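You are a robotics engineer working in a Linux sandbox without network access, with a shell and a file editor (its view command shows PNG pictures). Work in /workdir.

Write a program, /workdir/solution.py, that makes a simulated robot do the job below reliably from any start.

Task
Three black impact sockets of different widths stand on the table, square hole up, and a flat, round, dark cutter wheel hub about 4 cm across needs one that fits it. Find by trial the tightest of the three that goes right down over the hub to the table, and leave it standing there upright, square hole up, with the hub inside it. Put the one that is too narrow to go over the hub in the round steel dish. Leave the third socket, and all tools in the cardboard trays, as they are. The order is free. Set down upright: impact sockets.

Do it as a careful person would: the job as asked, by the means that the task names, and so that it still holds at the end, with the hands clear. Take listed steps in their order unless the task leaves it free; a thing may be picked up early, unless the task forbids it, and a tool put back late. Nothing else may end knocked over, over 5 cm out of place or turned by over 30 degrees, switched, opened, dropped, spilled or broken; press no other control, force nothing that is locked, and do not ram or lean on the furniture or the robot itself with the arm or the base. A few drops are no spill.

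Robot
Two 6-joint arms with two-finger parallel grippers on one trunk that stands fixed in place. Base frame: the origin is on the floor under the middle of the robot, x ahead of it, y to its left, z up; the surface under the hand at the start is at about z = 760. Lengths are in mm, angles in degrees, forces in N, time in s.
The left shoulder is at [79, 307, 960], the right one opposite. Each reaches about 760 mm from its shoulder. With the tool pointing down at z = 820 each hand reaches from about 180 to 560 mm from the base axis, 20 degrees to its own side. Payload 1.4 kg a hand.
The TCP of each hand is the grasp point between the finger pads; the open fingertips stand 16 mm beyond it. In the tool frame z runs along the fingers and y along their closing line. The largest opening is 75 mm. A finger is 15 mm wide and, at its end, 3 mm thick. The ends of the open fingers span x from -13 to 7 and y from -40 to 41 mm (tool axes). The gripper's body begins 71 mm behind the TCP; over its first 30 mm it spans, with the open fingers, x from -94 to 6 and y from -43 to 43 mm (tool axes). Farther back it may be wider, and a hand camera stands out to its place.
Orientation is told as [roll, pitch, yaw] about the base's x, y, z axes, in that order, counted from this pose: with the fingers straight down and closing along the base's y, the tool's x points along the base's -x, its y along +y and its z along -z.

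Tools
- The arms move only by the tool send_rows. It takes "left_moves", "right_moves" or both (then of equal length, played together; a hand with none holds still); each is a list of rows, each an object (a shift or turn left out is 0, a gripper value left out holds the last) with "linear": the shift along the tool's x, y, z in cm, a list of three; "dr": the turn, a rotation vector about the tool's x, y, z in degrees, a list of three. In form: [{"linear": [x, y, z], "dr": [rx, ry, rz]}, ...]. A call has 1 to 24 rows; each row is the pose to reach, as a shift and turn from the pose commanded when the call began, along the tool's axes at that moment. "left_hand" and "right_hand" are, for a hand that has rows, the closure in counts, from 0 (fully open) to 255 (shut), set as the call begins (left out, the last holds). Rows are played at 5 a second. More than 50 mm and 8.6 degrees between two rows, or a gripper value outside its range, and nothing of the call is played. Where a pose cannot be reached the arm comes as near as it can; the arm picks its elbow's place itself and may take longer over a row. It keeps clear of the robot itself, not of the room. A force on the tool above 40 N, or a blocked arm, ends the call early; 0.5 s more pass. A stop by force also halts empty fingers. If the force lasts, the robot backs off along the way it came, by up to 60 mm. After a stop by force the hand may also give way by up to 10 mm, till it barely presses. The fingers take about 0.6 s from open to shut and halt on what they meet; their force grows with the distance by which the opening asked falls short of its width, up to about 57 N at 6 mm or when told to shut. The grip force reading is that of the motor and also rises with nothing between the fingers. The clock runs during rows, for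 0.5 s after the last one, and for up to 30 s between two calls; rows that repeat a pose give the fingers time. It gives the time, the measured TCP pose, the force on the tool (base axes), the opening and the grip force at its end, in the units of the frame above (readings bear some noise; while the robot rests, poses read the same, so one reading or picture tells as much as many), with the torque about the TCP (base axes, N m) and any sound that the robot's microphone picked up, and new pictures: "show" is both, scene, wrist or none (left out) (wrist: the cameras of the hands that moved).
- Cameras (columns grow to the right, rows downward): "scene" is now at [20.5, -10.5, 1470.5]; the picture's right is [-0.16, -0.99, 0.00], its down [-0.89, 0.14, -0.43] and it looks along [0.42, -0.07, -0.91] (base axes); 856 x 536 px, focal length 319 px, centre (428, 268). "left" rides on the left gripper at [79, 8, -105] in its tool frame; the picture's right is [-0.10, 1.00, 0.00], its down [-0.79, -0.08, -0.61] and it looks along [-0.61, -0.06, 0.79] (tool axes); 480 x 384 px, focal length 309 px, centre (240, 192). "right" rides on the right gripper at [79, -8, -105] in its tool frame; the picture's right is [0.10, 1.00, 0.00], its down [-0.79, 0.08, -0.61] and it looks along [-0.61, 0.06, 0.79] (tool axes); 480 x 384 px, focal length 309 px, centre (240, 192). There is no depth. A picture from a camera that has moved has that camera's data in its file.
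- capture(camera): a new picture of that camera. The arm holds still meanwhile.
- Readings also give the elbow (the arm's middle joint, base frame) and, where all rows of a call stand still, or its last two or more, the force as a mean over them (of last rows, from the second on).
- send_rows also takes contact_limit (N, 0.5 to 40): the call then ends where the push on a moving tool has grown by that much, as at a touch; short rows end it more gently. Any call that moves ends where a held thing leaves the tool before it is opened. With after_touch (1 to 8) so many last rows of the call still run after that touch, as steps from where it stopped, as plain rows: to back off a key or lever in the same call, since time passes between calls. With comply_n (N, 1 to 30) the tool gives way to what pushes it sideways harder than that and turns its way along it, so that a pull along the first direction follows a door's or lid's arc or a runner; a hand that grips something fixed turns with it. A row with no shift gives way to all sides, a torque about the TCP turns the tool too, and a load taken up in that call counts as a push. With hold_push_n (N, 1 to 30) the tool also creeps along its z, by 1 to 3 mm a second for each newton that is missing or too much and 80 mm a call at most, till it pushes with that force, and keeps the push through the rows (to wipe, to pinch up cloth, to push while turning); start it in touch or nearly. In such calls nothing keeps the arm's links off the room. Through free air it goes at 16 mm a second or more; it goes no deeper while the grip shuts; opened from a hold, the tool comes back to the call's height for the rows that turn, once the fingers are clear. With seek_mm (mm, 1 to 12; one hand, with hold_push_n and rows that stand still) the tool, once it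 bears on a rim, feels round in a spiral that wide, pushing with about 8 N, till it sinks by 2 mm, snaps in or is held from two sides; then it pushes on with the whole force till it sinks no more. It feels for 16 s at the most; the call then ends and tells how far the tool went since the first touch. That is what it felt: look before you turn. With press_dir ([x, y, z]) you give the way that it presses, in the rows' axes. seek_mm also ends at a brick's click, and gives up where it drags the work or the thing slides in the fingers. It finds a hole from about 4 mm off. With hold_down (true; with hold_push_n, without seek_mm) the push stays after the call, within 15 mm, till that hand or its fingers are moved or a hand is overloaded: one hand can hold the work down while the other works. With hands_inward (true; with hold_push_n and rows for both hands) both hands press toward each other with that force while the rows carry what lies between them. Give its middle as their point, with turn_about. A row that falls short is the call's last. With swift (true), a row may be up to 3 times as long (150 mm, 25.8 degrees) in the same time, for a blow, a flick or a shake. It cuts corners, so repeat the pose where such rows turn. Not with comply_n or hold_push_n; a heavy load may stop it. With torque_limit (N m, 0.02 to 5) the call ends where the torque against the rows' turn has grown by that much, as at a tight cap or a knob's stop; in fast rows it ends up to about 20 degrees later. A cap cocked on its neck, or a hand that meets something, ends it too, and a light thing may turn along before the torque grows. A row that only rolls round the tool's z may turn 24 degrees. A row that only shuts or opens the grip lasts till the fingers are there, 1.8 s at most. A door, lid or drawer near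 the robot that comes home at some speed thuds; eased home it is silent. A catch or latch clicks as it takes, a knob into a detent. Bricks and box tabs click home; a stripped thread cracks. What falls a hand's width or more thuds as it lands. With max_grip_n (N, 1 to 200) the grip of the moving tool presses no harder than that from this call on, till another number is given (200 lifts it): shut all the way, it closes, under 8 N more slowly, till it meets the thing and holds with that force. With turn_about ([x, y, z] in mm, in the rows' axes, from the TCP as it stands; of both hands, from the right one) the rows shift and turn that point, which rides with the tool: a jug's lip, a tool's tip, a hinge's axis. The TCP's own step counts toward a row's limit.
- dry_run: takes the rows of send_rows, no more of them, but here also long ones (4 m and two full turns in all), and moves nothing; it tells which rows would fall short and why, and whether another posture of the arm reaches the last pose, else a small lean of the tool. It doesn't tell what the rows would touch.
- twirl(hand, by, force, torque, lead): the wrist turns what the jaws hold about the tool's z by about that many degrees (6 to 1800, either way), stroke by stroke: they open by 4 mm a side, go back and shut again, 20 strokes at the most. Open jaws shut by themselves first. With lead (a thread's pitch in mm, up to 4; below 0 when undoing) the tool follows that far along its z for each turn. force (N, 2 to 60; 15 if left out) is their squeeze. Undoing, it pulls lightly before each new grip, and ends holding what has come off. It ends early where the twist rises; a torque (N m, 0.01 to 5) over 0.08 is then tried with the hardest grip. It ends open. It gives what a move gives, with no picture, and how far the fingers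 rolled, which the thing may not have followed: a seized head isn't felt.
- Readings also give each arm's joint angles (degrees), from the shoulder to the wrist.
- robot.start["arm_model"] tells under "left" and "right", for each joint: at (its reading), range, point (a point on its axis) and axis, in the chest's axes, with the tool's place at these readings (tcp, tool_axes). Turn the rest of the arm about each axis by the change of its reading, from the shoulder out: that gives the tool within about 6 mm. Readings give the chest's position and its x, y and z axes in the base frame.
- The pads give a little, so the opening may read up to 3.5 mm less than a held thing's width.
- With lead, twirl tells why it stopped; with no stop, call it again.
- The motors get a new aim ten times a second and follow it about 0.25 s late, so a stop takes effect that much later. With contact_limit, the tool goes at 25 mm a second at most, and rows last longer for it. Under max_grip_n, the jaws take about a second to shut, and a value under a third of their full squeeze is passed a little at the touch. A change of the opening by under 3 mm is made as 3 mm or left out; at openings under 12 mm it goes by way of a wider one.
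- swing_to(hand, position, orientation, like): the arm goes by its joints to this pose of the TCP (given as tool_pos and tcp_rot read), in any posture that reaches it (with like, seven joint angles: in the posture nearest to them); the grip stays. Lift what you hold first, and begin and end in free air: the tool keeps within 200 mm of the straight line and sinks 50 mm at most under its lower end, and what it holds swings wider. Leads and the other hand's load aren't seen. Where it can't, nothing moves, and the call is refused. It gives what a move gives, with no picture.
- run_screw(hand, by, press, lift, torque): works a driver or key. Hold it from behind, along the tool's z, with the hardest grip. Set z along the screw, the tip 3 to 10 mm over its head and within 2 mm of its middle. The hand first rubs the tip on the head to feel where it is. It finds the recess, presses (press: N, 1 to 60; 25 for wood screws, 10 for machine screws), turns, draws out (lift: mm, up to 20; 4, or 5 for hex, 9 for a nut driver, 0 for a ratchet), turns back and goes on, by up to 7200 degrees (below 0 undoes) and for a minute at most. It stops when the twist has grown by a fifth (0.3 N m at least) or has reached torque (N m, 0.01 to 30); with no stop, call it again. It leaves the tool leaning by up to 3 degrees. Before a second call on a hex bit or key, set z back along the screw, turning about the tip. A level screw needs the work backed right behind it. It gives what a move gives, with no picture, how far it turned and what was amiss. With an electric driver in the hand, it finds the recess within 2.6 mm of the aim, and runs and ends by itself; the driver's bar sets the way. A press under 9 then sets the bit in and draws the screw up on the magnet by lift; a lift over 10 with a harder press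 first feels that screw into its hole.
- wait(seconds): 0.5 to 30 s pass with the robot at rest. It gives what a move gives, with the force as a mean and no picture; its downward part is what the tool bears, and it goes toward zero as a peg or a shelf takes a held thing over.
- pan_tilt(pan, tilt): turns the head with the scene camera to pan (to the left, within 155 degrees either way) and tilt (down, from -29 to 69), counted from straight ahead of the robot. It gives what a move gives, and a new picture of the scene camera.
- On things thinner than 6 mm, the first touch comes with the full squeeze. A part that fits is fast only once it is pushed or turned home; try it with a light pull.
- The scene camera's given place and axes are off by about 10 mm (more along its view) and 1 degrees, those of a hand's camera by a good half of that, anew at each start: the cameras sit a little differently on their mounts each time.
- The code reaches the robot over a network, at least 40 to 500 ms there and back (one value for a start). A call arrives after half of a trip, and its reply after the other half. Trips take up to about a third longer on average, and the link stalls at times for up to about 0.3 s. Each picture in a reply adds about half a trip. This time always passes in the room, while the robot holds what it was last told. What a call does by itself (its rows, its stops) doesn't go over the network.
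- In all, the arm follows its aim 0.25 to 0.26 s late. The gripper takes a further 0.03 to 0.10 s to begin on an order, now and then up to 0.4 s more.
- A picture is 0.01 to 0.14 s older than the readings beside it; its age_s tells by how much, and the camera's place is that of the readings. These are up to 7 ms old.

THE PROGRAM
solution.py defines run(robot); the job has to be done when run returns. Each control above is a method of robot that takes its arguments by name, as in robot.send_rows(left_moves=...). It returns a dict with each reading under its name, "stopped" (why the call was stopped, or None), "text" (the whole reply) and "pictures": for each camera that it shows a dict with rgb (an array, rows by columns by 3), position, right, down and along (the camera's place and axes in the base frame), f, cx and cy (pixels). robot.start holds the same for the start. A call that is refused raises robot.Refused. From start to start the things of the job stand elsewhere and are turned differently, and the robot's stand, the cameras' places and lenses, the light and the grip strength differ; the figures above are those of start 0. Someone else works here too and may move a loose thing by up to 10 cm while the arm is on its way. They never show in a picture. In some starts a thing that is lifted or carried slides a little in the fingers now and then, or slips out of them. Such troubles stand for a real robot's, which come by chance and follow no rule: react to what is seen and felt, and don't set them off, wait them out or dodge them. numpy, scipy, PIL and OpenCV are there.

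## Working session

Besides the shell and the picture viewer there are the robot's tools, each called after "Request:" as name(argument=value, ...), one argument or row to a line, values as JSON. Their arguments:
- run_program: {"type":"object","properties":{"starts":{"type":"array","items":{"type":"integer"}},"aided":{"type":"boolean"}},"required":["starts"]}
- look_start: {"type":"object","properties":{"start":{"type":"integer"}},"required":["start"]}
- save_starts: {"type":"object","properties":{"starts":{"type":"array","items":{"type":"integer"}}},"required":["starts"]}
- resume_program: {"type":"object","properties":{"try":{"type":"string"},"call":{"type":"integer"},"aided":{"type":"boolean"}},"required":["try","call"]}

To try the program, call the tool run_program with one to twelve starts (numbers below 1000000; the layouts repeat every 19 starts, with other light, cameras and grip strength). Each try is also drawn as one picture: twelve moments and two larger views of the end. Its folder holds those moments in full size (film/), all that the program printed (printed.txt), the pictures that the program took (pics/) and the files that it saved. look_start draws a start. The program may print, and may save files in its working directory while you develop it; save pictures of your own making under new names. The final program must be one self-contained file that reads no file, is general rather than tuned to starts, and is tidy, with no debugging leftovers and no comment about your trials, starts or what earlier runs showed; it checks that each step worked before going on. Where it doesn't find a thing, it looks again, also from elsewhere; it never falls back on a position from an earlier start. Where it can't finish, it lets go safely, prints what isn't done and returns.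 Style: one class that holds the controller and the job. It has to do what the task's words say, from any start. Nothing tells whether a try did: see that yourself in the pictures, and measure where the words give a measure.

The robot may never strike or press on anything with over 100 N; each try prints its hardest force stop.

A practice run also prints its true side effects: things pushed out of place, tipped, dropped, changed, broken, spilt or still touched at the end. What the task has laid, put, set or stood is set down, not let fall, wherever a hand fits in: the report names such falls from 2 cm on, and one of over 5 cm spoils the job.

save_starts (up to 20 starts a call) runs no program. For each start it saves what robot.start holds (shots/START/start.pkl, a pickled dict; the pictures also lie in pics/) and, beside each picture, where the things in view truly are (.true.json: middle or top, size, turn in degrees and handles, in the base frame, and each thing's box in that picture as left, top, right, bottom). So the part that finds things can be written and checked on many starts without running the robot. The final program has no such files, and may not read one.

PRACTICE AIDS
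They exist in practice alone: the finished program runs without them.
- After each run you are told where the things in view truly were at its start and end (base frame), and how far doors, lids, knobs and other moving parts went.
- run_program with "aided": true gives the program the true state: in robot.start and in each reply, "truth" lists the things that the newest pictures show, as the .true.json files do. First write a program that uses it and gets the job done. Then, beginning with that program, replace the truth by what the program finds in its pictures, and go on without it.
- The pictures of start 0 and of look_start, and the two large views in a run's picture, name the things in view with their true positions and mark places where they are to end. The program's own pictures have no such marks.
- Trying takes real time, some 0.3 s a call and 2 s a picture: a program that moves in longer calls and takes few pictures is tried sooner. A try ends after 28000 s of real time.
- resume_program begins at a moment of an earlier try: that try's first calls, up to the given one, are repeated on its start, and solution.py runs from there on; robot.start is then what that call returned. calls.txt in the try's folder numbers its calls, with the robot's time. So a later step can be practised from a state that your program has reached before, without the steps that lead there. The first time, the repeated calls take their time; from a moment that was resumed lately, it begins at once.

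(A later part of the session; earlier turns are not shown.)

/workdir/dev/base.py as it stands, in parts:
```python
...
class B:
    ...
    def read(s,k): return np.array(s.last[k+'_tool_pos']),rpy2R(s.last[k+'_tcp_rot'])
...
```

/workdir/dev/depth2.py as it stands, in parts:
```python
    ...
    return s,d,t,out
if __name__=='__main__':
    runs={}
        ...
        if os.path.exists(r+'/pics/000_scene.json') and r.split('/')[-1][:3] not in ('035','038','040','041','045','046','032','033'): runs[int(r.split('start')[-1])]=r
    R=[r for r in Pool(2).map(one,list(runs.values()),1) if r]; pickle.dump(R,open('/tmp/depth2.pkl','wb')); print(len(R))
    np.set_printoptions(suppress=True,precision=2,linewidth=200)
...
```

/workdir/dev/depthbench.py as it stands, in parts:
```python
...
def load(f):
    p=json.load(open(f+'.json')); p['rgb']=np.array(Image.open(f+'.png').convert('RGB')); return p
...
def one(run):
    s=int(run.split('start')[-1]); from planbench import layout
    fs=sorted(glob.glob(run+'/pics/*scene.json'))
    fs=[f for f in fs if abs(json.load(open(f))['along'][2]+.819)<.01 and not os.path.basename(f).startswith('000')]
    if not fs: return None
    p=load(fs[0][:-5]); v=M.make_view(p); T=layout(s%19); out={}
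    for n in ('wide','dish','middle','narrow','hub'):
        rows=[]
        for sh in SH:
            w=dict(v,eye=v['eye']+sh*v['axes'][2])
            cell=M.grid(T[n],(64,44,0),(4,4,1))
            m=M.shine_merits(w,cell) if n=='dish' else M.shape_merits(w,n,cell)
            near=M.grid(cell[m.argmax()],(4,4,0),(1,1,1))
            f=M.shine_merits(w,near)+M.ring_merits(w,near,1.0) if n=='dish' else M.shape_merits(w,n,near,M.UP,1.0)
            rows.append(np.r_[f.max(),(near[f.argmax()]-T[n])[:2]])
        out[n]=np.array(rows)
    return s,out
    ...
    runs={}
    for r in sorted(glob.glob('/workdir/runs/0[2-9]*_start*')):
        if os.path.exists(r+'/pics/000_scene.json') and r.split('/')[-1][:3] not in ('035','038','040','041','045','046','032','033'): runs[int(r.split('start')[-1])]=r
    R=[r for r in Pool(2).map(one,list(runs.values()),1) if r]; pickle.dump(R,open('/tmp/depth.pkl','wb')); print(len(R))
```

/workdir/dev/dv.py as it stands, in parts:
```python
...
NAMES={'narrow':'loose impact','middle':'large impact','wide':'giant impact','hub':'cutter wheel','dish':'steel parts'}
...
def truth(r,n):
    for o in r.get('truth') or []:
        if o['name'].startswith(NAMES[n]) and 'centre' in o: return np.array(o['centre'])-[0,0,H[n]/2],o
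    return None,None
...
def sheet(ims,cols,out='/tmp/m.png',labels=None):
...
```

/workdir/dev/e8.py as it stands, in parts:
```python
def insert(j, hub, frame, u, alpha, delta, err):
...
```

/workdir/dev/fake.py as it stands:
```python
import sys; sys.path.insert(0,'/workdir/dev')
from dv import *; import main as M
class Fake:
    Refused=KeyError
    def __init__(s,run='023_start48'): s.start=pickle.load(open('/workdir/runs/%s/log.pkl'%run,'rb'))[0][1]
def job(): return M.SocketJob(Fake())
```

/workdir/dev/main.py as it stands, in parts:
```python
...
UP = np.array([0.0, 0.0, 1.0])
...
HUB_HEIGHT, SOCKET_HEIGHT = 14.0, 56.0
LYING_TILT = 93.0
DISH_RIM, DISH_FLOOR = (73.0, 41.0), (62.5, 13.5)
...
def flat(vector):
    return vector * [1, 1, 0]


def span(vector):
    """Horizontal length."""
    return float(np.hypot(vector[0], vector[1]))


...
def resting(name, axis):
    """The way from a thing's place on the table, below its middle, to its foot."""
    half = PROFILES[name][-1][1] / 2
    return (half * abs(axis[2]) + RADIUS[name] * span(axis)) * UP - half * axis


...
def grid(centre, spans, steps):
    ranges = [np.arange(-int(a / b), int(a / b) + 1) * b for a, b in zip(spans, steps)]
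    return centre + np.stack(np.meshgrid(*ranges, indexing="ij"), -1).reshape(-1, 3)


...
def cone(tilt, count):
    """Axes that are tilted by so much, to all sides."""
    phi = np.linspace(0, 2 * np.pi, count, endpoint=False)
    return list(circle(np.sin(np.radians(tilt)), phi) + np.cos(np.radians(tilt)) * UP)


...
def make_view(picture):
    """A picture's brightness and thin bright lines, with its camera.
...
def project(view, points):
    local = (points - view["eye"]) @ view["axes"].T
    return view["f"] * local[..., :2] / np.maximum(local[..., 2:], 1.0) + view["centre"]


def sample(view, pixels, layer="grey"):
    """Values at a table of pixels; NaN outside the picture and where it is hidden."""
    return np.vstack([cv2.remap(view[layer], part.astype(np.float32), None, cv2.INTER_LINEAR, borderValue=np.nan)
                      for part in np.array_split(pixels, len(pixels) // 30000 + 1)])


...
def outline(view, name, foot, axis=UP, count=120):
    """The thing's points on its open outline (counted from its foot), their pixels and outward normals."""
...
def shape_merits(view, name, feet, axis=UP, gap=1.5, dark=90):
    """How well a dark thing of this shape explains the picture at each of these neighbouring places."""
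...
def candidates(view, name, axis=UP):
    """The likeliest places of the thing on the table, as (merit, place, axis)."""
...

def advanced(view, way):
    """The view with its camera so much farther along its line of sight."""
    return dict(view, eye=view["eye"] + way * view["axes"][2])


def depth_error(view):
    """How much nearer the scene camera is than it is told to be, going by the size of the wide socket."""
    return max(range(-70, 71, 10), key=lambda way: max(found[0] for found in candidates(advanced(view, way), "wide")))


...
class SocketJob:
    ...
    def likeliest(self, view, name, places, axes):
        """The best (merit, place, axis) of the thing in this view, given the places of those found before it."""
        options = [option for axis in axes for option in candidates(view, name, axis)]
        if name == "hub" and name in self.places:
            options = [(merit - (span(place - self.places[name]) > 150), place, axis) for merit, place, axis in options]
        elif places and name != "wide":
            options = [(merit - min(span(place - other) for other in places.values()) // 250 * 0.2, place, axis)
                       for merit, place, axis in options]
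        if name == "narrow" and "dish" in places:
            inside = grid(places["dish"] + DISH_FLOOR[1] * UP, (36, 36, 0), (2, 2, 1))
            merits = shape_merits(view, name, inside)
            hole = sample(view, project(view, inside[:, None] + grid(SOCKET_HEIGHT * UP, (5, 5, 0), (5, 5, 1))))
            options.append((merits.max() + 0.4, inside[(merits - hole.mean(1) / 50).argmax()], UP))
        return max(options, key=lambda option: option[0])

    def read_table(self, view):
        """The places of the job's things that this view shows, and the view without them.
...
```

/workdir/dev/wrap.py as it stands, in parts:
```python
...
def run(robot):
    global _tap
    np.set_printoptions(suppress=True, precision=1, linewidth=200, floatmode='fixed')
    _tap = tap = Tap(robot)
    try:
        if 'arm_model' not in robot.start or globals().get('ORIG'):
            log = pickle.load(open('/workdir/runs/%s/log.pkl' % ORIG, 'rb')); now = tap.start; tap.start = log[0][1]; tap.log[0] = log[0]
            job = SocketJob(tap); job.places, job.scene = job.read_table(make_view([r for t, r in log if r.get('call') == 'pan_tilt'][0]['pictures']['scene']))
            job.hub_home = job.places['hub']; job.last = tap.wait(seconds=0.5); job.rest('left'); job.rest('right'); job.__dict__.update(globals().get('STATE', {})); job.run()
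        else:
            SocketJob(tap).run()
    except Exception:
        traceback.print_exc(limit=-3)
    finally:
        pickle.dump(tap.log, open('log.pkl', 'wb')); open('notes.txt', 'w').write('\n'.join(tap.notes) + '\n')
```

```bash
cd /workdir; for s in 79 81 82; do echo == $s; sed -n '/SETUP/,$p' runs/055_start$s/notes.txt | grep -v -E "survey" | cut -c1-170 | head -42; done
```

```text
== 79
 81  78.8 SETUP (array([ 546.0, -161.0,  770.0]), 92) (array([ 510.0, -150.0,  760.0]), 0) 37.64306044943742
 82  80.0 plan right pitch 44 [63, 16]
 92  94.6   locate narrow d [14.0 29.5 -9.5] ax [ 42.9  34.4 -16.2] sup 0.85 m 0.50 n 47 true [ 546.0 -161.0  770.0]
 92  94.6   locate narrow d [14.7 40.5 -9.6] ax [ 32.7  43.9 -17.0] sup 0.96 m 0.76 n 51 true [ 546.0 -161.0  770.0]
 92  94.6   locate narrow d [ 8.4 45.0 -7.5] ax [ 27.6  46.8 -18.2] sup 0.94 m 0.88 n 50 true [ 546.0 -161.0  770.0]
 92  94.6   locate narrow d [-3.2 35.3 -1.6] ax [ 12.4  52.2 -20.1] sup 0.78 m 0.65 n 70 true [ 546.0 -161.0  770.0]
 92  94.6   locate narrow d [-19.2  12.6   5.2] ax [ 10.6  54.2 -15.4] sup 0.75 m 0.47 n 65 true [ 546.0 -161.0  770.0]
 92  94.6   locate narrow d [-28.9  13.8   4.6] ax [ 10.2  53.9 -16.5] sup 0.72 m 0.44 n 63 true [ 546.0 -161.0  770.0]
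 92  94.6   locate narrow d [-38.1   6.1   4.7] ax [  9.7  54.2 -15.9] sup 0.74 m 0.45 n 64 true [ 546.0 -161.0  770.0]
 92  94.6   locate narrow d [-14.9  53.8 -21.6] ax [-32.2 -42.2  21.6] sup 0.85 m 0.67 n 55 true [ 546.0 -161.0  770.0]
 92  94.6   locate narrow d [-24.7  24.0 -14.9] ax [-15.1 -50.9  21.5] sup 0.85 m 0.62 n 62 true [ 546.0 -161.0  770.0]
 92  94.6   locate narrow d [-21.9  -1.6  -4.1] ax [-11.0 -56.2  -3.0] sup 0.72 m 0.58 n 44 true [ 546.0 -161.0  770.0]
 92  94.6   locate narrow d [-11.6  -4.2  -5.6] ax [ -4.9 -56.0  10.9] sup 0.67 m 0.48 n 57 true [ 546.0 -161.0  770.0]
 92  94.6   locate narrow d [-0.5  0.9 -6.3] ax [ -1.5 -56.6   8.8] sup 0.65 m 0.45 n 53 true [ 546.0 -161.0  770.0]
 92  94.6   locate narrow d [  2.5  41.5 -14.3] ax [ 50.8 -26.5   1.4] sup 0.62 m 0.38 n 45 true [ 546.0 -161.0  770.0]
 92  94.6 first right narrow axis [ 48.1  81.7 -31.8] bias [  2.1  48.1 -21.1] true [ 546.0 -161.0  770.0] 92
118 119.3   locate narrow d [ 7.9 29.6 13.9] ax [-13.4 -36.4  42.2] sup 0.77 m 0.56 n 56 true [ 546.0 -161.0  770.0]
118 119.3   locate narrow d [ 3.8 22.8  7.3] ax [-13.7 -37.3  41.3] sup 0.79 m 0.57 n 59 true [ 546.0 -161.0  770.0]
118 119.3   locate narrow d [ 10.3 -24.9  14.6] ax [ 47.7  29.0 -12.8] sup 0.75 m 0.47 n 46 true [ 546.0 -161.0  770.0]
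118 119.3   locate narrow d [  9.0 -14.1  14.5] ax [ 46.1  31.3 -13.2] sup 0.84 m 0.56 n 48 true [ 546.0 -161.0  770.0]
118 119.3   locate narrow d [9.2 6.2 9.6] ax [ 39.1  39.6 -13.7] sup 0.81 m 0.62 n 44 true [ 546.0 -161.0  770.0]
118 119.3   locate narrow d [ -5.7 -14.9  22.2] ax [ 16.1  50.7 -21.3] sup 0.84 m 0.72 n 70 true [ 546.0 -161.0  770.0]
118 119.3   locate narrow d [-17.9 -19.4  23.7] ax [ 14.9  52.1 -18.6] sup 0.73 m 0.58 n 64 true [ 546.0 -161.0  770.0]
118 119.3   locate narrow d [-3.7  4.9 -0.0] ax [-44.2 -31.8  17.7] sup 0.69 m 0.48 n 45 true [ 546.0 -161.0  770.0]
118 119.3   locate narrow d [ -3.8 -12.0   2.1] ax [-44.1 -31.7  18.2] sup 0.77 m 0.53 n 48 true [ 546.0 -161.0  770.0]
118 119.3   locate narrow d [-23.2 -23.3   5.3] ax [-18.4 -48.9  23.6] sup 0.90 m 0.74 n 70 true [ 546.0 -161.0  770.0]
118 119.3   locate narrow d [-24.0 -53.5  19.0] ax [ -8.4 -56.6   2.8] sup 0.71 m 0.58 n 49 true [ 546.0 -161.0  770.0]
118 119.3   locate narrow d [ 6.4 -0.5 12.8] ax [ -4.5 -57.1  -2.8] sup 0.83 m 0.66 n 53 true [ 546.0 -161.0  770.0]
118 119.3   locate narrow d [18.2  7.0 -9.6] ax [ -5.9 -51.6  24.1] sup 0.71 m 0.49 n 58 true [ 546.0 -161.0  770.0]
118 119.3   locate narrow d [ 28.9  17.8 -11.3] ax [ -4.4 -51.8  24.1] sup 0.73 m 0.49 n 61 true [ 546.0 -161.0  770.0]
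118 119.3   locate narrow d [-17.8 -39.4  -1.9] ax [ 22.7  29.9 -43.3] sup 0.76 m 0.62 n 60 true [ 546.0 -161.0  770.0]
118 119.3 first right narrow axis [-32.1 -85.3  41.2] bias [-10.3  20.6 -10.7] true [ 546.0 -161.0  770.0] 92
121 124.4   locate narrow d [ 2.4 -6.8  3.7] ax [-22.9 -48.9  19.2] sup 1.00 m 0.88 n 64 true [ 546.0 -161.0  770.0]
124 126.7   locate narrow d [2.7 4.9 0.0] ax [-24.1 -48.2  19.6] sup 0.75 m 0.58 n 42 true [ 546.0 -161.0  770.0]
127 128.9   locate narrow d [1.6 3.9 2.5] ax [-24.2 -48.9  17.5] sup 0.94 m 0.87 n 46 true [ 546.0 -161.0  770.0]
130 131.1   locate narrow d [1.0 3.3 0.8] ax [-23.7 -49.5  16.6] sup 0.95 m 0.86 n 40 true [ 546.0 -161.0  770.0]
132 139.6 EXC /pick/tip/grip RuntimeError('the fingers missed the narrow socket')
148 153.4 plan right pitch 55 [-21, 16]
156 166.6   locate narrow d [-0.3 -3.7 10.6] ax [ 53.5   5.9 -19.7] sup 0.63 m 0.42 n 56 true [ 547.0 -159.0  771.0]
156 166.6   locate narrow d [-9.8  4.0 11.7] ax [ 53.1  10.0 -19.1] sup 0.62 m 0.39 n 56 true [ 547.0 -159.0  771.0]
156 166.6   locate narrow d [ 36.3 -59.9   5.2] ax [17.9 54.2 -4.9] sup 0.83 m 0.70 n 62 true [ 547.0 -159.0  771.0]
156 166.6   locate narrow d [ 26.0 -57.9   5.1] ax [17.5 54.3 -4.7] sup 0.84 m 0.69 n 63 true [ 547.0 -159.0  771.0]
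== 81
106 103.2 SETUP (array([ 489.0, -233.0,  771.0]), 94) (array([ 460.0, -250.0,  760.0]), 0) 33.61547262794322
107 104.4 plan right pitch 44 [-28, 8]
114 112.4   locate narrow d [-11.5 -34.4   2.6] ax [-14.2  55.5  -1.1] sup 0.82 m 0.43 n 75 true [ 489.0 -233.0  771.0]
114 112.4   locate narrow d [-21.7 -36.5   3.3] ax [-16.7  54.5  -6.1] sup 0.97 m 0.77 n 83 true [ 489.0 -233.0  771.0]
114 112.4   locate narrow d [-31.0 -41.9   3.2] ax [-18.0  54.1  -5.1] sup 0.96 m 0.78 n 82 true [ 489.0 -233.0  771.0]
114 112.4   locate narrow d [-27.2 -36.6  -0.1] ax [ 12.5 -55.7   4.5] sup 0.72 m 0.50 n 66 true [ 489.0 -233.0  771.0]
114 112.4   locate narrow d [-18.1 -34.8   1.0] ax [ 14.9 -55.3   2.6] sup 0.73 m 0.50 n 67 true [ 489.0 -233.0  771.0]
114 112.4   locate narrow d [-18.0 -28.6   1.5] ax [ 25.1 -51.2   5.4] sup 0.84 m 0.52 n 66 true [ 489.0 -233.0  771.0]
114 112.4   locate narrow d [ 33.1 -39.9 -41.0] ax [ 52.2 -22.0  -8.9] sup 0.63 m 0.49 n 45 true [ 489.0 -233.0  771.0]
114 112.4 first right narrow axis [-31.6  94.7  -5.2] bias [-21.1 -32.0  -2.1] true [ 489.0 -233.0  771.0] 94
128 127.8   locate narrow d [  9.1 -13.8   7.5] ax [-13.9  26.8  48.7] sup 0.77 m 0.55 n 64 true [ 489.0 -233.0  771.0]
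128 127.8   locate narrow d [ 17.3 -14.0   0.1] ax [-13.9  26.8  48.7] sup 0.77 m 0.55 n 64 true [ 489.0 -233.0  771.0]
128 127.8   locate narrow d [13.1 -7.0  0.3] ax [-13.9  27.2  48.5] sup 0.77 m 0.54 n 63 true [ 489.0 -233.0  771.0]
128 127.8   locate narrow d [ 4.9 -6.5  0.4] ax [-14.0  27.1  48.5] sup 0.76 m 0.54 n 64 true [ 489.0 -233.0  771.0]
128 127.8   locate narrow d [-2.4  2.0  2.5] ax [ -6.6 -12.4  55.6] sup 0.80 m 0.54 n 49 true [ 489.0 -233.0  771.0]
128 127.8   locate narrow d [ 1.0 -3.7  2.7] ax [ -5.3 -14.6  55.2] sup 0.79 m 0.55 n 50 true [ 489.0 -233.0  771.0]
128 127.8   locate narrow d [ 8.7 -3.0  2.8] ax [ -4.4 -15.9  54.9] sup 0.79 m 0.54 n 49 true [ 489.0 -233.0  771.0]
128 127.8   locate narrow d [22.4 -7.5  2.9] ax [-2.6 56.7  7.5] sup 0.78 m 0.50 n 68 true [ 489.0 -233.0  771.0]
128 127.8   locate narrow d [ 14.2 -14.8   1.4] ax [ 1.3 57.2 -2.0] sup 0.76 m 0.48 n 65 true [ 489.0 -233.0  771.0]
128 127.8   locate narrow d [ 0.6 -1.9  6.5] ax [-18.3  54.1  -5.2] sup 0.90 m 0.80 n 82 true [ 489.0 -233.0  771.0]
128 127.8   locate narrow d [ -6.5 -11.7   3.3] ax [-20.1  53.1   7.5] sup 0.87 m 0.49 n 75 true [ 489.0 -233.0  771.0]
128 127.8   locate narrow d [  9.9 -19.3  -1.4] ax [ -8.3 -56.7   2.0] sup 0.74 m 0.46 n 65 true [ 489.0 -233.0  771.0]
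128 127.8   locate narrow d [-11.0  18.5  18.7] ax [ 13.4 -55.6  -4.1] sup 0.76 m 0.56 n 71 true [ 489.0 -233.0  771.0]
128 127.8   locate narrow d [  6.8 -10.1   3.6] ax [ 20.1 -53.6   1.5] sup 0.67 m 0.49 n 59 true [ 489.0 -233.0  771.0]
128 127.8   locate narrow d [ 19.7 -18.0  12.1] ax [ 21.3 -51.5 -13.4] sup 0.65 m 0.36 n 55 true [ 489.0 -233.0  771.0]
128 127.8   locate narrow d [ 45.1 -69.5 -46.4] ax [ 44.7 -30.5 -18.9] sup 0.77 m 0.50 n 55 true [ 489.0 -233.0  771.0]
128 127.8   locate narrow d [ 1.1  3.8 -5.5] ax [  8.4 -25.8 -50.5] sup 0.74 m 0.59 n 62 true [ 489.0 -233.0  771.0]
128 127.8 first right narrow axis [-31.9  94.6  -5.2] bias [-19.8 -30.1  -1.4] true [ 489.0 -233.0  771.0] 94
132 133.4   locate narrow d [ 0.1 -2.0  2.0] ax [-18.1  54.3  -3.0] sup 0.80 m 0.70 n 72 true [ 489.0 -233.0  771.0]
135 135.7   locate narrow d [-1.6  6.5 -2.3] ax [-21.8  52.9   2.5] sup 0.67 m 0.45 n 57 true [ 489.0 -233.0  771.0]
138 137.9   locate narrow d [ 0.4 -3.3  1.5] ax [-20.3  53.6  -0.4] sup 0.73 m 0.55 n 57 true [ 489.0 -233.0  771.0]
141 140.1   locate narrow d [-1.1 -2.8  1.4] ax [-18.0  54.3  -2.5] sup 0.76 m 0.69 n 63 true [ 489.0 -233.0  771.0]
144 142.3   locate narrow d [ 0.4 -0.5 -0.1] ax [-18.2  54.3  -2.5] sup 0.82 m 0.74 n 63 true [ 489.0 -233.0  771.0]
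147 144.4   locate narrow d [-0.6  0.1  0.0] ax [-18.1  54.3  -2.5] sup 0.76 m 0.70 n 63 true [ 489.0 -233.0  771.0]
150 146.6   locate narrow d [-0.5 -0.3  0.1] ax [-18.0  54.3  -2.7] sup 0.88 m 0.80 n 63 true [ 489.0 -233.0  771.0]
153 148.7   locate narrow d [-0.1 -0.3 -0.2] ax [-18.1  54.3  -2.4] sup 0.78 m 0.66 n 63 true [ 489.0 -233.0  771.0]
156 150.9   locate narrow d [0.3 0.3 0.0] ax [-17.9  54.4  -2.5] sup 0.77 m 0.67 n 64 true [ 489.0 -233.0  771.0]
159 153.1   locate narrow d [-0.1  0.1  0.2] ax [-18.0  54.4  -2.6] sup 0.85 m 0.77 n 62 true [ 489.0 -233.0  771.0]
161 161.6 EXC /pick/tip/grip RuntimeError('the fingers missed the narrow socket')
174 173.1 plan left pitch 55 [-81, -53]
186 185.6   locate narrow d [ 16.9 -72.8  11.7] ax [ 9.8 38.9 40.9] sup 0.75 m 0.54 n 64 true [ 485.0 -234.0  771.0]
186 185.6   locate narrow d [ 12.9 -65.2  12.1] ax [ 9.5 39.2 40.7] sup 0.82 m 0.58 n 66 true [ 485.0 -234.0  771.0]
== 82
101  98.5 SETUP (array([ 592.0, -107.0,  770.0]), 92) (array([ 560.0, -100.0,  760.0]), 0) 32.7566787083184
102  99.8 plan left pitch 67 [-33, None]
111 109.4   locate narrow d [-22.7 -42.5   4.0] ax [ 54.2   9.4 -16.0] sup 0.67 m 0.43 n 54 true [ 592.0 -107.0  770.0]
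111 109.4   locate narrow d [ -5.2 -62.2 -11.8] ax [18.0 53.7  8.5] sup 0.73 m 0.45 n 57 true [ 592.0 -107.0  770.0]
111 109.4   locate narrow d [-13.0 -56.6 -12.2] ax [15.4 54.4  9.4] sup 0.75 m 0.48 n 59 true [ 592.0 -107.0  770.0]
111 109.4   locate narrow d [-22.4 -53.6 -12.1] ax [10.3 55.3 11.1] sup 0.78 m 0.48 n 62 true [ 592.0 -107.0  770.0]
111 109.4   locate narrow d [ 25.0 -30.3 -43.5] ax [-36.6  39.9  18.9] sup 0.66 m 0.44 n 63 true [ 592.0 -107.0  770.0]
111 109.4   locate narrow d [ 35.3 -54.1 -47.6] ax [-36.1  43.2  10.5] sup 0.74 m 0.44 n 52 true [ 592.0 -107.0  770.0]
111 109.4   locate narrow d [-28.0 -50.7  -6.8] ax [-18.7 -54.1  -2.0] sup 0.97 m 0.78 n 75 true [ 592.0 -107.0  770.0]
111 109.4   locate narrow d [-21.4 -55.0  -5.4] ax [-16.0 -54.9  -3.2] sup 0.97 m 0.82 n 72 true [ 592.0 -107.0  770.0]
111 109.4   locate narrow d [-12.6 -56.0  -4.4] ax [-13.7 -55.5  -4.3] sup 0.95 m 0.82 n 70 true [ 592.0 -107.0  770.0]
111 109.4   locate narrow d [ 61.4 -80.4 -60.8] ax [ 31.7 -47.7  -0.9] sup 0.71 m 0.49 n 46 true [ 592.0 -107.0  770.0]
111 109.4   locate narrow d [ 26.7 -46.0 -29.4] ax [ 39.3 -40.5 -10.0] sup 0.77 m 0.57 n 62 true [ 592.0 -107.0  770.0]
111 109.4 first left narrow axis [-23.9 -97.0  -5.2] bias [-19.9 -57.6  -2.8] true [ 592.0 -107.0  770.0] 92
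128 127.0   locate narrow d [-12.9 -35.4  10.5] ax [16.1 54.4  7.8] sup 0.67 m 0.52 n 57 true [ 592.0 -107.0  770.0]
128 127.0   locate narrow d [ 28.5  -7.6 -22.4] ax [-54.9 -15.6  -5.0] sup 0.69 m 0.42 n 57 true [ 592.0 -107.0  770.0]
128 127.0   locate narrow d [ 32.2 -15.9 -24.4] ax [-53.9 -19.4  -0.6] sup 0.76 m 0.50 n 65 true [ 592.0 -107.0  770.0]
128 127.0   locate narrow d [-19.6 -33.2  15.5] ax [ -8.5 -56.3  -6.2] sup 0.93 m 0.71 n 94 true [ 592.0 -107.0  770.0]
128 127.0   locate narrow d [ -9.0 -35.3  15.6] ax [ -8.0 -56.4  -6.5] sup 0.92 m 0.70 n 93 true [ 592.0 -107.0  770.0]
128 127.0 first right narrow axis [-14.8 -98.8  -5.2] bias [-13.7 -39.3  10.7] true [ 592.0 -107.0  770.0] 92
132 133.5   locate narrow d [ 1.2 -3.1 -3.9] ax [ -9.6 -56.4  -2.7] sup 0.93 m 0.80 n 92 true [ 592.0 -107.0  770.0]
135 135.7   locate narrow d [-2.6  2.8 -1.0] ax [ -9.6 -56.4  -2.9] sup 0.97 m 0.83 n 99 true [ 592.0 -107.0  770.0]
138 138.0   locate narrow d [-1.9 -0.0  1.9] ax [ -9.7 -56.3  -4.9] sup 0.97 m 0.83 n 100 true [ 592.0 -108.0  771.0]
141 140.2   locate narrow d [-0.0  1.3 -2.7] ax [-10.3 -56.3  -1.8] sup 0.79 m 0.71 n 77 true [ 592.0 -107.0  770.0]
144 142.4   locate narrow d [ 1.6 -1.1  0.5] ax [-13.1 -55.7  -3.0] sup 0.78 m 0.62 n 81 true [ 592.0 -108.0  770.0]
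147 144.7   locate narrow d [-0.2 -0.4  1.6] ax [-13.1 -55.7  -3.1] sup 0.76 m 0.61 n 78 true [ 592.0 -108.0  770.0]
150 146.8   locate narrow d [0.2 0.3 0.1] ax [-13.3 -55.6  -3.1] sup 0.85 m 0.69 n 88 true [ 592.0 -108.0  770.0]
153 149.0   locate narrow d [-0.1  0.2  0.0] ax [-13.2 -55.7  -3.3] sup 0.88 m 0.72 n 92 true [ 592.0 -108.0  770.0]
156 151.1   locate narrow d [-0.1  0.1 -0.3] ax [-13.2 -55.7  -3.2] sup 0.88 m 0.73 n 91 true [ 592.0 -108.0  770.0]
159 153.3   locate narrow d [-0.2 -0.1  0.3] ax [-13.2 -55.7  -3.2] sup 0.84 m 0.71 n 87 true [ 592.0 -108.0  770.0]
161 161.8 EXC /pick/tip/grip RuntimeError('the fingers missed the narrow socket')
175 173.9 plan right pitch 67 [61, None]
185 184.1   locate narrow d [-14.2  34.7   0.7] ax [  5.7 -15.1  55.0] sup 0.72 m 0.49 n 61 true [ 575.0 -103.0  770.0]
185 184.1   locate narrow d [-7.1 32.4 -6.8] ax [  8.4 -10.4  55.7] sup 0.77 m 0.49 n 60 true [ 575.0 -103.0  770.0]
185 184.1   locate narrow d [-11.8  38.4  -6.7] ax [ 9.4 -8.6 55.9] sup 0.78 m 0.47 n 60 true [ 575.0 -103.0  770.0]
185 184.1   locate narrow d [-18.9  39.8  -6.7] ax [  7.1 -11.4  55.7] sup 0.77 m 0.52 n 60 true [ 575.0 -103.0  770.0]
185 184.1   locate narrow d [-22.1  35.0  -6.5] ax [  4.9 -16.2  54.7] sup 0.72 m 0.50 n 61 true [ 575.0 -103.0  770.0]
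185 184.1   locate narrow d [-17.6  27.8   2.0] ax [-14.6 -44.2  33.4] sup 0.74 m 0.55 n 86 true [ 575.0 -103.0  770.0]
185 184.1   locate narrow d [-9.9 29.1 -6.5] ax [  5.4 -18.3  54.0] sup 0.75 m 0.52 n 62 true [ 575.0 -103.0  770.0]
185 184.1   locate narrow d [-2.0  2.9  5.2] ax [ 52.0  21.1 -11.8] sup 0.65 m 0.41 n 58 true [ 575.0 -103.0  770.0]
185 184.1   locate narrow d [-4.0 12.9  5.5] ax [ 51.3  22.5 -12.2] sup 0.68 m 0.41 n 63 true [ 575.0 -103.0  770.0]
185 184.1   locate narrow d [-3.3 26.7 -7.8] ax [27.1 49.7  8.6] sup 0.81 m 0.58 n 80 true [ 575.0 -103.0  770.0]
```

```bash
cd /workdir; python - <<'EOF'
import sys; sys.path.insert(0,'/workdir/dev')
from dv import *
ims=[];lab=[]
for s,idx in ((79,(82,92,118,130)),(81,(107,114,128,159)),(82,(102,111,128,159))):
    L=pickle.load(open('/workdir/runs/055_start%d/log.pkl'%s,'rb'))
    for i in idx:
        r=L[i][1]; k,p=list(r['pictures'].items())[0]; a=np.array(p['rgb'])
        if k=='scene':
            import main as M
            v=M.make_view(p); c=M.project(v,truth(r,'dish')[0]+[0,0,30]).astype(int); a=a[c[1]-40:c[1]+40,c[0]-50:c[0]+50]
        ims.append(cv2.resize(a,(320,256),interpolation=cv2.INTER_CUBIC)); lab.append('%d %d %s'%(s,i,k))
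sheet(ims,4,labels=lab)
EOF
```

```text
Traceback (most recent call last):
  File "<stdin>", line 10, in <module>
TypeError: unsupported operand type(s) for +: 'NoneType' and 'list'
```

View /tmp/m.png

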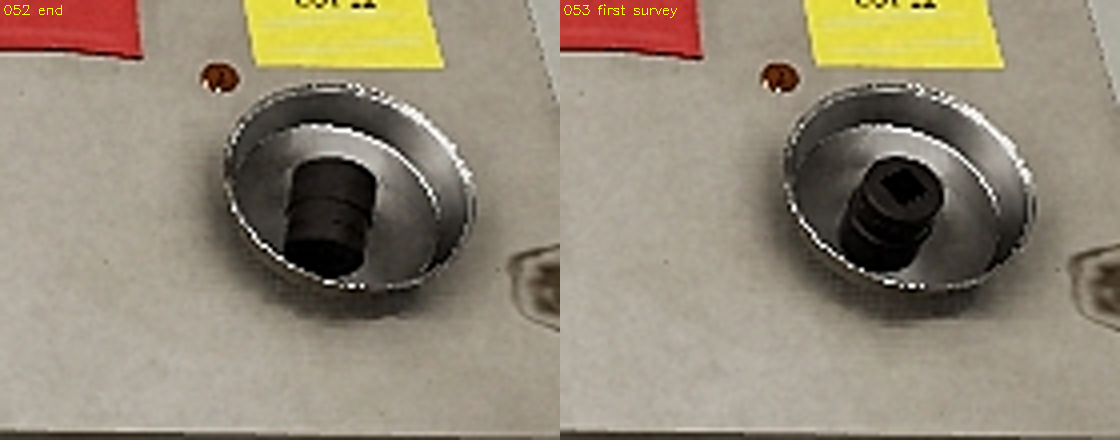

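```bash
cd /workdir; python - <<'EOF'
import sys; sys.path.insert(0,'/workdir/dev')
from dv import *
import main as M
ims=[];lab=[]
for s,idx in ((79,(82,92,118,130)),(81,(107,114,128,159)),(82,(102,111,128,159))):
    L=pickle.load(open('/workdir/runs/055_start%d/log.pkl'%s,'rb'))
    D=[truth(r,'dish')[0] for t,r in L if truth(r,'dish')[0] is not None][0]
    for i in idx:
        r=L[i][1]; k,p=list(r['pictures'].items())[0]; a=np.array(p['rgb'])
        if k=='scene':
            v=M.make_view(p); c=M.project(v,D+[0,0,30]).astype(int); a=a[c[1]-40:c[1]+40,c[0]-50:c[0]+50]
        ims.append(cv2.resize(a,(320,256),interpolation=cv2.INTER_CUBIC)); lab.append('%d %d %s'%(s,i,k))
sheet(ims,4,labels=lab)
EOF
grep -h survey runs/055_start{79,81,82}/notes.txt | cut -c1-150 | awk '{print $1,$4,$5,$6,$7,$16,$17,$18,$19}' | head -40
```

```text
11 {'dish': [-8.0, -26.0, 0.0], 'narrow': [-9.0, -23.0, 0.0],
82 {'dish': [-5.0, -25.0, 0.0], 'narrow': [6.0, -29.0, -10.0],
148 {'dish': [-5.0, -25.0, 0.0], 'narrow': [-17.0, 21.0, 2.0],
166 {'dish': [-5.0, -25.0, 0.0], 'narrow': [-17.0, 21.0, 2.0],
203 {'dish': [-4.0, -24.0, 0.0], 'narrow': [-16.0, 22.0, 2.0],
220 {'dish': [-5.0, -25.0, 0.0], 'narrow': [-17.0, 21.0, 2.0],
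240 {'dish': [-5.0, -25.0, 0.0], 'narrow': [-17.0, 21.0, 2.0],
256 {'dish': [-3.0, -24.0, 0.0], 'narrow': [-17.0, 22.0, 2.0],
276 {'dish': [-5.0, -25.0, 0.0], 'narrow': [-17.0, 21.0, 2.0],
293 {'dish': [-5.0, -25.0, 0.0], 'narrow': [-17.0, 21.0, 2.0],
362 {'dish': [-3.0, -23.0, 0.0], 'narrow': [-17.0, 22.0, 4.0],
402 {'dish': [-3.0, -23.0, 0.0], 'narrow': [-17.0, 22.0, 4.0],
11 {'dish': [18.0, 11.0, 0.0], 'narrow': [20.0, 8.0, 0.0],
32 {'dish': [19.0, 10.0, 0.0], 'narrow': [20.0, 7.0, 0.0],
107 {'dish': [20.0, 10.0, 0.0], 'narrow': [25.0, 29.0, 2.0],
174 {'dish': [21.0, 10.0, 0.0], 'narrow': [-17.0, 28.0, 2.0],
248 {'dish': [20.0, 10.0, 0.0], 'narrow': [23.0, 36.0, 2.0],
264 {'dish': [20.0, 10.0, 0.0], 'narrow': [23.0, 36.0, 2.0],
334 {'dish': [19.0, 9.0, 0.0], 'narrow': [-20.0, 33.0, 2.0],
345 {'dish': [19.0, 9.0, 0.0], 'narrow': [-20.0, 33.0, 2.0],
368 {'dish': [19.0, 9.0, 0.0], 'narrow': [-20.0, 33.0, 2.0],
409 {'dish': [19.0, 9.0, 0.0], 'narrow': [-20.0, 33.0, 2.0],
473 {'dish': [21.0, 10.0, 0.0], 'narrow': [-20.0, 35.0, 4.0],
512 {'dish': [21.0, 10.0, 0.0], 'narrow': [-20.0, 35.0, 4.0],
525 {'dish': [21.0, 10.0, 0.0], 'narrow': [-20.0, 35.0, 4.0],
12 {'dish': [26.0, 7.0, 0.0], 'narrow': [24.0, 9.0, 0.0],
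35 {'dish': [26.0, 7.0, 0.0], 'narrow': [23.0, 9.0, 0.0],
102 {'dish': [27.0, 9.0, 0.0], 'narrow': [19.0, 44.0, 4.0],
175 {'dish': [24.0, 5.0, 0.0], 'narrow': [41.0, 12.0, 4.0],
250 {'dish': [23.0, 7.0, 0.0], 'narrow': [39.0, 12.0, 4.0],
268 {'dish': [23.0, 7.0, 0.0], 'narrow': [39.0, 12.0, 4.0],
296 {'dish': [23.0, 7.0, 0.0], 'narrow': [39.0, 12.0, 4.0],
381 {'dish': [25.0, 7.0, 0.0], 'narrow': [-25.0, -7.0, 4.0],
404 {'dish': [25.0, 7.0, 0.0], 'narrow': [-25.0, -7.0, 4.0],
427 {'dish': [25.0, 7.0, 0.0], 'narrow': [-25.0, -7.0, 4.0],
447 {'dish': [25.0, 7.0, 0.0], 'narrow': [-25.0, -7.0, 4.0],
469 {'dish': [25.0, 7.0, 0.0], 'narrow': [-25.0, -7.0, 4.0],
486 {'dish': [25.0, 7.0, 0.0], 'narrow': [-25.0, -7.0, 4.0],
```

View /tmp/m.png

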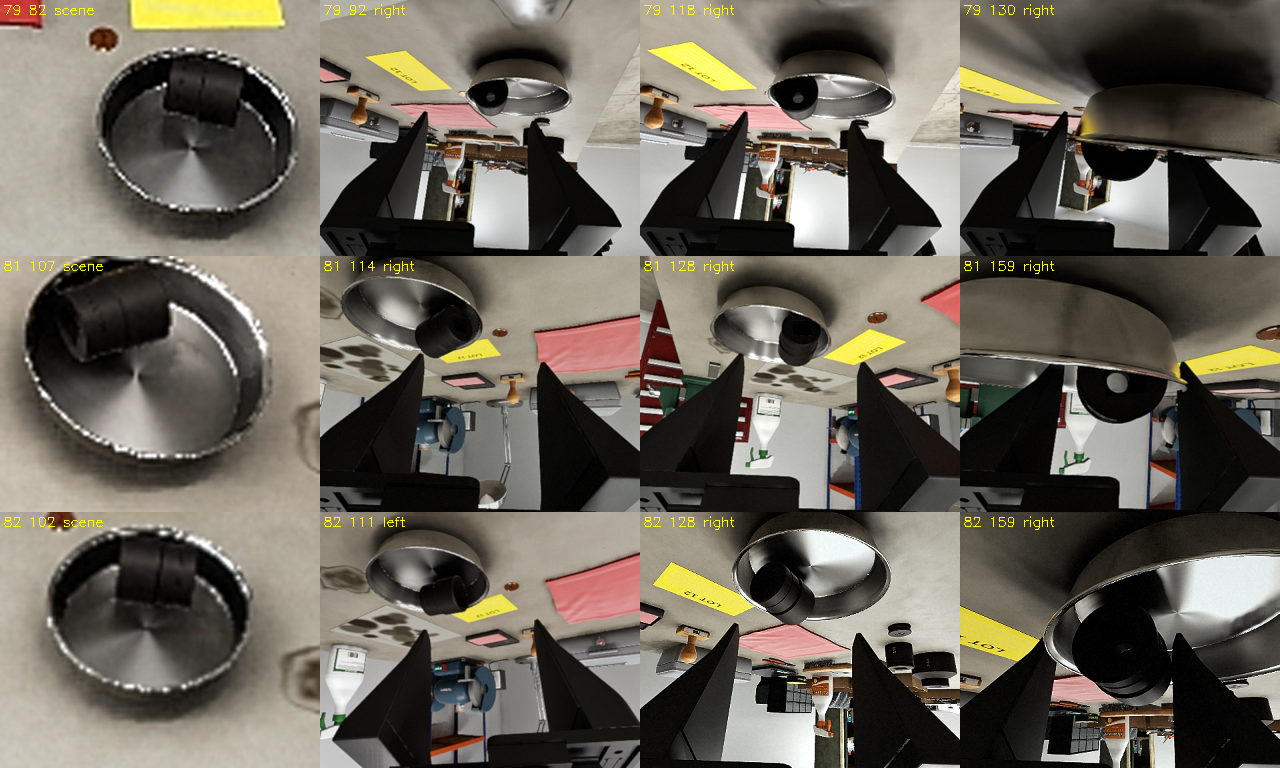

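```bash
cd /workdir; cat > dev/dishdata.py <<'EOF'
import sys; sys.path.insert(0,'/workdir/dev')
from fake import *; from multiprocessing import Pool; import os
cv2.setNumThreads(1)
def one(run):
    try: L=pickle.load(open(run+'/log.pkl','rb'))
    except Exception: return []
    T={}; out=[]; seen=[]; j=job(); sh=None
    for i,(t,r) in enumerate(L):
        for n in NAMES:
            p,o=truth(r,n)
            if p is not None: T[n]=(p,o.get('tilt',0))
        if r.get('call')!='pan_tilt' or len(T)<5: continue
        rel=T['narrow'][0]-T['dish'][0]; key=np.r_[rel,r['kw']['pan']]
        if M.span(rel)>55 or any(np.abs(key-k).max()<3 for k in seen): continue
        seen.append(key); v=M.make_view(r['pictures']['scene'])
        if sh is None: sh=M.depth_error(v)
        v=M.advanced(v,sh); dish=j.likeliest(v,'dish',{},[M.UP])[1]
        out.append(dict(run=run.split('/')[-1],i=i,view=v,dish=dish,rel=rel,tilt=T['narrow'][1]))
    return out
if __name__=='__main__':
    R=sum(Pool(2).map(one,sorted(glob.glob('/workdir/runs/03[6-9]*')+glob.glob('/workdir/runs/04[0-6]*')+glob.glob('/workdir/runs/05[1-9]*')),1),[])
    pickle.dump(R,open('/tmp/dish.pkl','wb')); print(len(R),sum(r['tilt']>20 for r in R))
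EOF
OMP_NUM_THREADS=1 timeout 570 python dev/dishdata.py
```

```text
68 9
```

```bash
cd /workdir; cat > /tmp/t9.py <<'EOF'
import sys; sys.path.insert(0,'/workdir/dev')
from fake import *; from multiprocessing import Pool
from main import *
cv2.setNumThreads(1)
R=pickle.load(open('/tmp/dish.pkl','rb'))
def one(r):
    v=r['view']; dish=r['dish']
    inside=grid(dish+DISH_FLOOR[1]*UP,(42,42,0),(2,2,1)); inside=inside[np.linalg.norm((inside-dish)[:,:2],axis=1)<42]
    m=shape_merits(v,'narrow',inside); hole=sample(v,project(v,inside[:,None]+grid(SOCKET_HEIGHT*UP,(5,5,0),(5,5,1))))
    k=(m-hole.mean(1)/50).argmax(); up=(m.max(),m[k],span(inside[k]-dish-r['rel']),hole.mean(1)[k])
    best=(-9,)
    for a in cone(LYING_TILT,16):
        m=shape_merits(v,'narrow',inside+resting('narrow',a),a); best=max(best,(m.max(),span(inside[m.argmax()]-dish-r['rel'])))
    return '%-13s %3d tilt %3d r %2.0f | up %.2f %.2f e %2.0f hole %2.0f | lie %.2f e %2.0f | d %.2f'%(r['run'],r['i'],r['tilt'],span(r['rel']),*up,*best,best[0]-up[0])
for l in sorted(Pool(2).map(one,R),key=lambda l:float(l.split()[-1])): print(l)
EOF
OMP_NUM_THREADS=1 python /tmp/t9.py
```

```text
037_start9    119 tilt   0 r  5 | up 0.78 0.78 e  1 hole  2 | lie 0.64 e  1 | d -0.14
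044_start76   206 tilt   0 r  8 | up 0.84 0.83 e  1 hole  3 | lie 0.70 e  3 | d -0.14
046_start76     4 tilt   0 r  8 | up 0.83 0.83 e  1 hole  3 | lie 0.70 e  1 | d -0.14
054_start220    8 tilt   0 r 28 | up 0.98 0.98 e  3 hole  3 | lie 0.86 e  1 | d -0.13
053_start220    4 tilt   0 r 28 | up 0.98 0.98 e  2 hole  2 | lie 0.86 e  5 | d -0.12
042_start62   102 tilt   0 r  3 | up 0.72 0.72 e  2 hole  2 | lie 0.61 e  4 | d -0.11
042_start63   122 tilt   0 r  4 | up 0.67 0.67 e  0 hole  3 | lie 0.56 e 24 | d -0.11
044_start75   182 tilt   0 r  6 | up 0.79 0.79 e  1 hole  3 | lie 0.68 e  1 | d -0.11
044_start76   447 tilt   0 r  8 | up 0.91 0.91 e  0 hole  3 | lie 0.80 e  2 | d -0.11
044_start76   446 tilt   0 r  8 | up 0.79 0.78 e  4 hole  2 | lie 0.70 e  4 | d -0.10
042_start57   103 tilt   0 r  4 | up 0.81 0.81 e  1 hole  3 | lie 0.72 e  2 | d -0.09
042_start66   119 tilt   0 r  6 | up 0.71 0.71 e  3 hole  3 | lie 0.62 e  0 | d -0.09
054_start220  238 tilt   0 r 10 | up 0.80 0.80 e  1 hole  1 | lie 0.71 e  1 | d -0.09
042_start58   104 tilt   0 r  4 | up 0.72 0.67 e  2 hole  2 | lie 0.64 e 28 | d -0.08
036_start4    123 tilt   0 r  4 | up 0.77 0.77 e  0 hole  2 | lie 0.70 e  0 | d -0.07
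043_start69   128 tilt   0 r  5 | up 0.79 0.79 e  1 hole  2 | lie 0.72 e  1 | d -0.07
044_start74   292 tilt   0 r  5 | up 0.72 0.72 e  1 hole  3 | lie 0.64 e 28 | d -0.07
053_start220   46 tilt   0 r  5 | up 0.76 0.75 e  1 hole  3 | lie 0.69 e 28 | d -0.07
054_start220  101 tilt   0 r  4 | up 0.73 0.69 e  1 hole  3 | lie 0.66 e 30 | d -0.07
037_start3    138 tilt   0 r  4 | up 0.69 0.68 e  2 hole  3 | lie 0.63 e 28 | d -0.06
039_start11   316 tilt   0 r  1 | up 0.73 0.73 e  1 hole  3 | lie 0.67 e 26 | d -0.06
039_start12   478 tilt   0 r  3 | up 0.74 0.74 e  1 hole  2 | lie 0.68 e 28 | d -0.06
043_start70   134 tilt   0 r  1 | up 0.66 0.64 e  1 hole  3 | lie 0.60 e 24 | d -0.06
044_start71   564 tilt   0 r  6 | up 0.74 0.60 e  2 hole  2 | lie 0.67 e 29 | d -0.06
055_start80   517 tilt   0 r 12 | up 0.94 0.94 e  3 hole  2 | lie 0.88 e  2 | d -0.06
037_start15   112 tilt   0 r  3 | up 0.74 0.71 e  3 hole  4 | lie 0.69 e  3 | d -0.05
043_start68   105 tilt   0 r  3 | up 0.71 0.66 e  1 hole  2 | lie 0.65 e 28 | d -0.05
051_start220  106 tilt   0 r  1 | up 0.69 0.67 e  4 hole  3 | lie 0.64 e 23 | d -0.05
053_start220  141 tilt   0 r  1 | up 0.70 0.67 e  1 hole  2 | lie 0.65 e 29 | d -0.05
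040_start4    185 tilt   0 r  7 | up 0.71 0.62 e  3 hole  3 | lie 0.67 e 24 | d -0.04
043_start110  129 tilt   0 r  4 | up 0.71 0.71 e  0 hole  2 | lie 0.67 e 30 | d -0.04
043_start84   111 tilt   0 r  4 | up 0.82 0.77 e  4 hole  2 | lie 0.79 e  2 | d -0.04
037_start40   172 tilt   0 r  4 | up 0.68 0.68 e  2 hole  2 | lie 0.65 e  3 | d -0.03
042_start59   355 tilt   0 r  1 | up 0.69 0.68 e  3 hole  1 | lie 0.66 e  3 | d -0.03
043_start67   120 tilt   0 r 11 | up 0.69 0.67 e  4 hole  6 | lie 0.66 e  8 | d -0.03
043_start91   160 tilt   0 r  3 | up 0.69 0.66 e  4 hole  2 | lie 0.66 e 26 | d -0.03
054_start220  167 tilt   0 r  9 | up 0.66 0.63 e  1 hole  2 | lie 0.63 e 26 | d -0.03
038_start21   567 tilt   0 r  5 | up 0.65 0.65 e  4 hole  3 | lie 0.63 e  4 | d -0.02
042_start60   161 tilt   0 r  9 | up 0.62 0.60 e  3 hole  2 | lie 0.59 e 16 | d -0.02
042_start61   125 tilt   0 r  4 | up 0.73 0.69 e  1 hole  2 | lie 0.70 e 28 | d -0.02
044_start72   224 tilt   0 r  1 | up 0.77 0.74 e  5 hole  3 | lie 0.75 e  5 | d -0.02
044_start73   220 tilt   0 r 10 | up 0.62 0.59 e  1 hole  2 | lie 0.60 e 14 | d -0.02
036_start8    143 tilt   0 r  6 | up 0.83 0.80 e  5 hole  5 | lie 0.82 e  7 | d -0.01
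039_start8    182 tilt   0 r  2 | up 0.75 0.75 e  4 hole  5 | lie 0.75 e  6 | d -0.01
042_start65   122 tilt   0 r  8 | up 0.80 0.79 e  1 hole  2 | lie 0.79 e  1 | d -0.01
039_start2    283 tilt   0 r  1 | up 0.75 0.73 e  3 hole  3 | lie 0.75 e  3 | d -0.00
041_start2      4 tilt   0 r  6 | up 0.76 0.76 e  7 hole  4 | lie 0.76 e  5 | d 0.00
043_start103  111 tilt   0 r  2 | up 0.79 0.79 e  5 hole  4 | lie 0.78 e  7 | d -0.00
043_start78   125 tilt   0 r  5 | up 0.73 0.73 e  1 hole  2 | lie 0.74 e  2 | d 0.00
043_start97   258 tilt   0 r  7 | up 0.66 0.61 e  0 hole  2 | lie 0.66 e 16 | d -0.00
037_start2    168 tilt   0 r  3 | up 0.77 0.73 e  2 hole  4 | lie 0.79 e  2 | d 0.01
044_start73   214 tilt   0 r 10 | up 0.60 0.56 e  1 hole  3 | lie 0.61 e 16 | d 0.01
045_start73     4 tilt   0 r 10 | up 0.62 0.57 e  3 hole  2 | lie 0.62 e 16 | d 0.01
036_start4    188 tilt   0 r  2 | up 0.72 0.70 e  4 hole  3 | lie 0.73 e 25 | d 0.02
037_start8    156 tilt   0 r  1 | up 0.78 0.74 e  1 hole  5 | lie 0.79 e 11 | d 0.02
041_start2     71 tilt   0 r  1 | up 0.76 0.73 e  3 hole  4 | lie 0.78 e  3 | d 0.02
042_start64   132 tilt   0 r  8 | up 0.61 0.58 e  1 hole  1 | lie 0.65 e 12 | d 0.04
044_start73   219 tilt   0 r 10 | up 0.58 0.54 e  4 hole  3 | lie 0.62 e 12 | d 0.04
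054_start220   58 tilt   0 r 13 | up 0.63 0.62 e  6 hole  5 | lie 0.69 e  7 | d 0.05
055_start81   248 tilt  94 r 31 | up 0.48 0.23 e 41 hole 15 | lie 0.55 e 19 | d 0.07
052_start220  133 tilt  94 r 29 | up 0.83 0.81 e  1 hole 31 | lie 0.98 e  1 | d 0.15
055_start82   175 tilt  92 r 24 | up 0.43 0.37 e 18 hole 23 | lie 0.59 e 11 | d 0.16
055_start81   334 tilt  94 r 36 | up 0.43 0.19 e 46 hole 12 | lie 0.61 e  6 | d 0.17
055_start81   107 tilt  94 r 34 | up 0.39 0.25 e 41 hole 14 | lie 0.62 e  9 | d 0.22
055_start82   381 tilt  93 r 37 | up 0.42 0.29 e 49 hole 17 | lie 0.65 e  6 | d 0.23
055_start81   174 tilt  94 r 36 | up 0.37 0.31 e 43 hole 16 | lie 0.61 e  6 | d 0.24
055_start82   102 tilt  92 r 33 | up 0.47 0.46 e 51 hole 13 | lie 0.71 e  2 | d 0.24
055_start79    82 tilt  92 r 38 | up 0.36 0.27 e 42 hole  7 | lie 0.78 e  1 | d 0.42
```

```bash
cd /workdir; python - <<'EOF'
s=open('/workdir/dev/main.py').read()
a=s[s.index('''            inside = grid(places["dish"] + DISH_FLOOR'''):s.index('''        return max(options, key=lambda option: option[0])

    def read_table''')]
s=s.replace(a,'''            options += dish_candidates(view, name, places["dish"])
''')
s=s.replace('''def advanced(view, way):''','''def dish_candidates(view, name, dish):
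    """The socket's likeliest places in the dish, whose reflections blur its outline. Upright, it shows a black hole."""
    places = grid(dish + DISH_FLOOR[1] * UP, (38, 38, 0), (2, 2, 1))
    places = places[np.linalg.norm(flat(places - dish), axis=1) < 39]
    hole = sample(view, project(view, places[:, None] + grid(SOCKET_HEIGHT * UP, (5, 5, 0), (5, 5, 1)))).mean(1)
    found = []
    for axis, credit in [(UP, 0.55 - hole / 50)] + [(axis, 0.27) for axis in cone(LYING_TILT, 16)]:
        merits = shape_merits(view, name, places + resting(name, axis), axis) + credit
        found.append((merits.max(), places[merits.argmax()], axis))
    return found


def advanced(view, way):''')
open('/workdir/dev/main.py','w').write(s)
EOF
cat > /tmp/t10.py <<'EOF'
import sys; sys.path.insert(0,'/workdir/dev')
from fake import *; from multiprocessing import Pool; import os, json
from main import *
from depthbench import load
cv2.setNumThreads(1)
R=pickle.load(open('/tmp/dish.pkl','rb')); D={r[0]:r[1] for r in pickle.load(open('/tmp/depth2.pkl','rb'))}
def one(r):
    o=dish_candidates(r['view'],'narrow',r['dish']); b=max(o,key=lambda x:x[0]); return r['tilt'],o[0][0],max(x[0] for x in o[1:]),span(b[1]-r['dish']-r['rel'])
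def empty(run):
    s=int(run.split('start')[-1])
    fs=[f for f in sorted(glob.glob(run+'/pics/*scene.json')) if abs(json.load(open(f))['along'][2]+.819)<.01 and not os.path.basename(f).startswith('000')]
    if not fs: return None
    v=advanced(make_view(load(fs[0][:-5])),D.get(s,0)); o=dish_candidates(v,'narrow',max(candidates(v,'dish'),key=lambda x:x[0])[1]); return o[0][0],max(x[0] for x in o[1:])
runs={}
for r in sorted(glob.glob('/workdir/runs/0[2-9]*_start*')):
    if os.path.exists(r+'/pics/000_scene.json') and r.split('/')[-1][:3] not in ('035','038','040','041','045','046','032','033','052','053','054'): runs[int(r.split('start')[-1])]=r
P=Pool(2); A=np.array(P.map(one,R)); U=A[A[:,0]<20]; print('upright: up',np.sort(U[:,1])[:5],'lead',np.sort(U[:,1]-U[:,2])[:5],'err',np.sort(U[:,3])[-5:]); print(A[A[:,0]>20])
E=np.array([e for e in P.map(empty,list(runs.values())) if e]); print(len(E),'empty up',np.sort(E[:,0])[-8:],'lie',np.sort(E[:,1])[-8:])
EOF
OMP_NUM_THREADS=1 python /tmp/t10.py
```

```text
upright: up [1.04 1.06 1.07 1.07 1.11] lead [0.11 0.13 0.14 0.15 0.16] err [5.   5.1  5.39 5.83 6.71]
[[94.    0.74  1.25  1.41]
 [92.    0.65  1.05  1.  ]
 [94.    0.52  0.88  7.62]
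 [94.    0.54  0.82 22.8 ]
 [94.    0.48  0.82 18.68]
 [94.    0.5   0.8  22.83]
 [92.    0.71  0.98  2.24]
 [92.    0.47  0.86 11.05]
 [93.    0.36  0.87  2.  ]]
74 empty up [-0.49 -0.49 -0.49 -0.47 -0.47 -0.46 -0.41 -0.37] lie [0.58 0.58 0.59 0.6  0.6  0.62 0.64 0.7 ]
```

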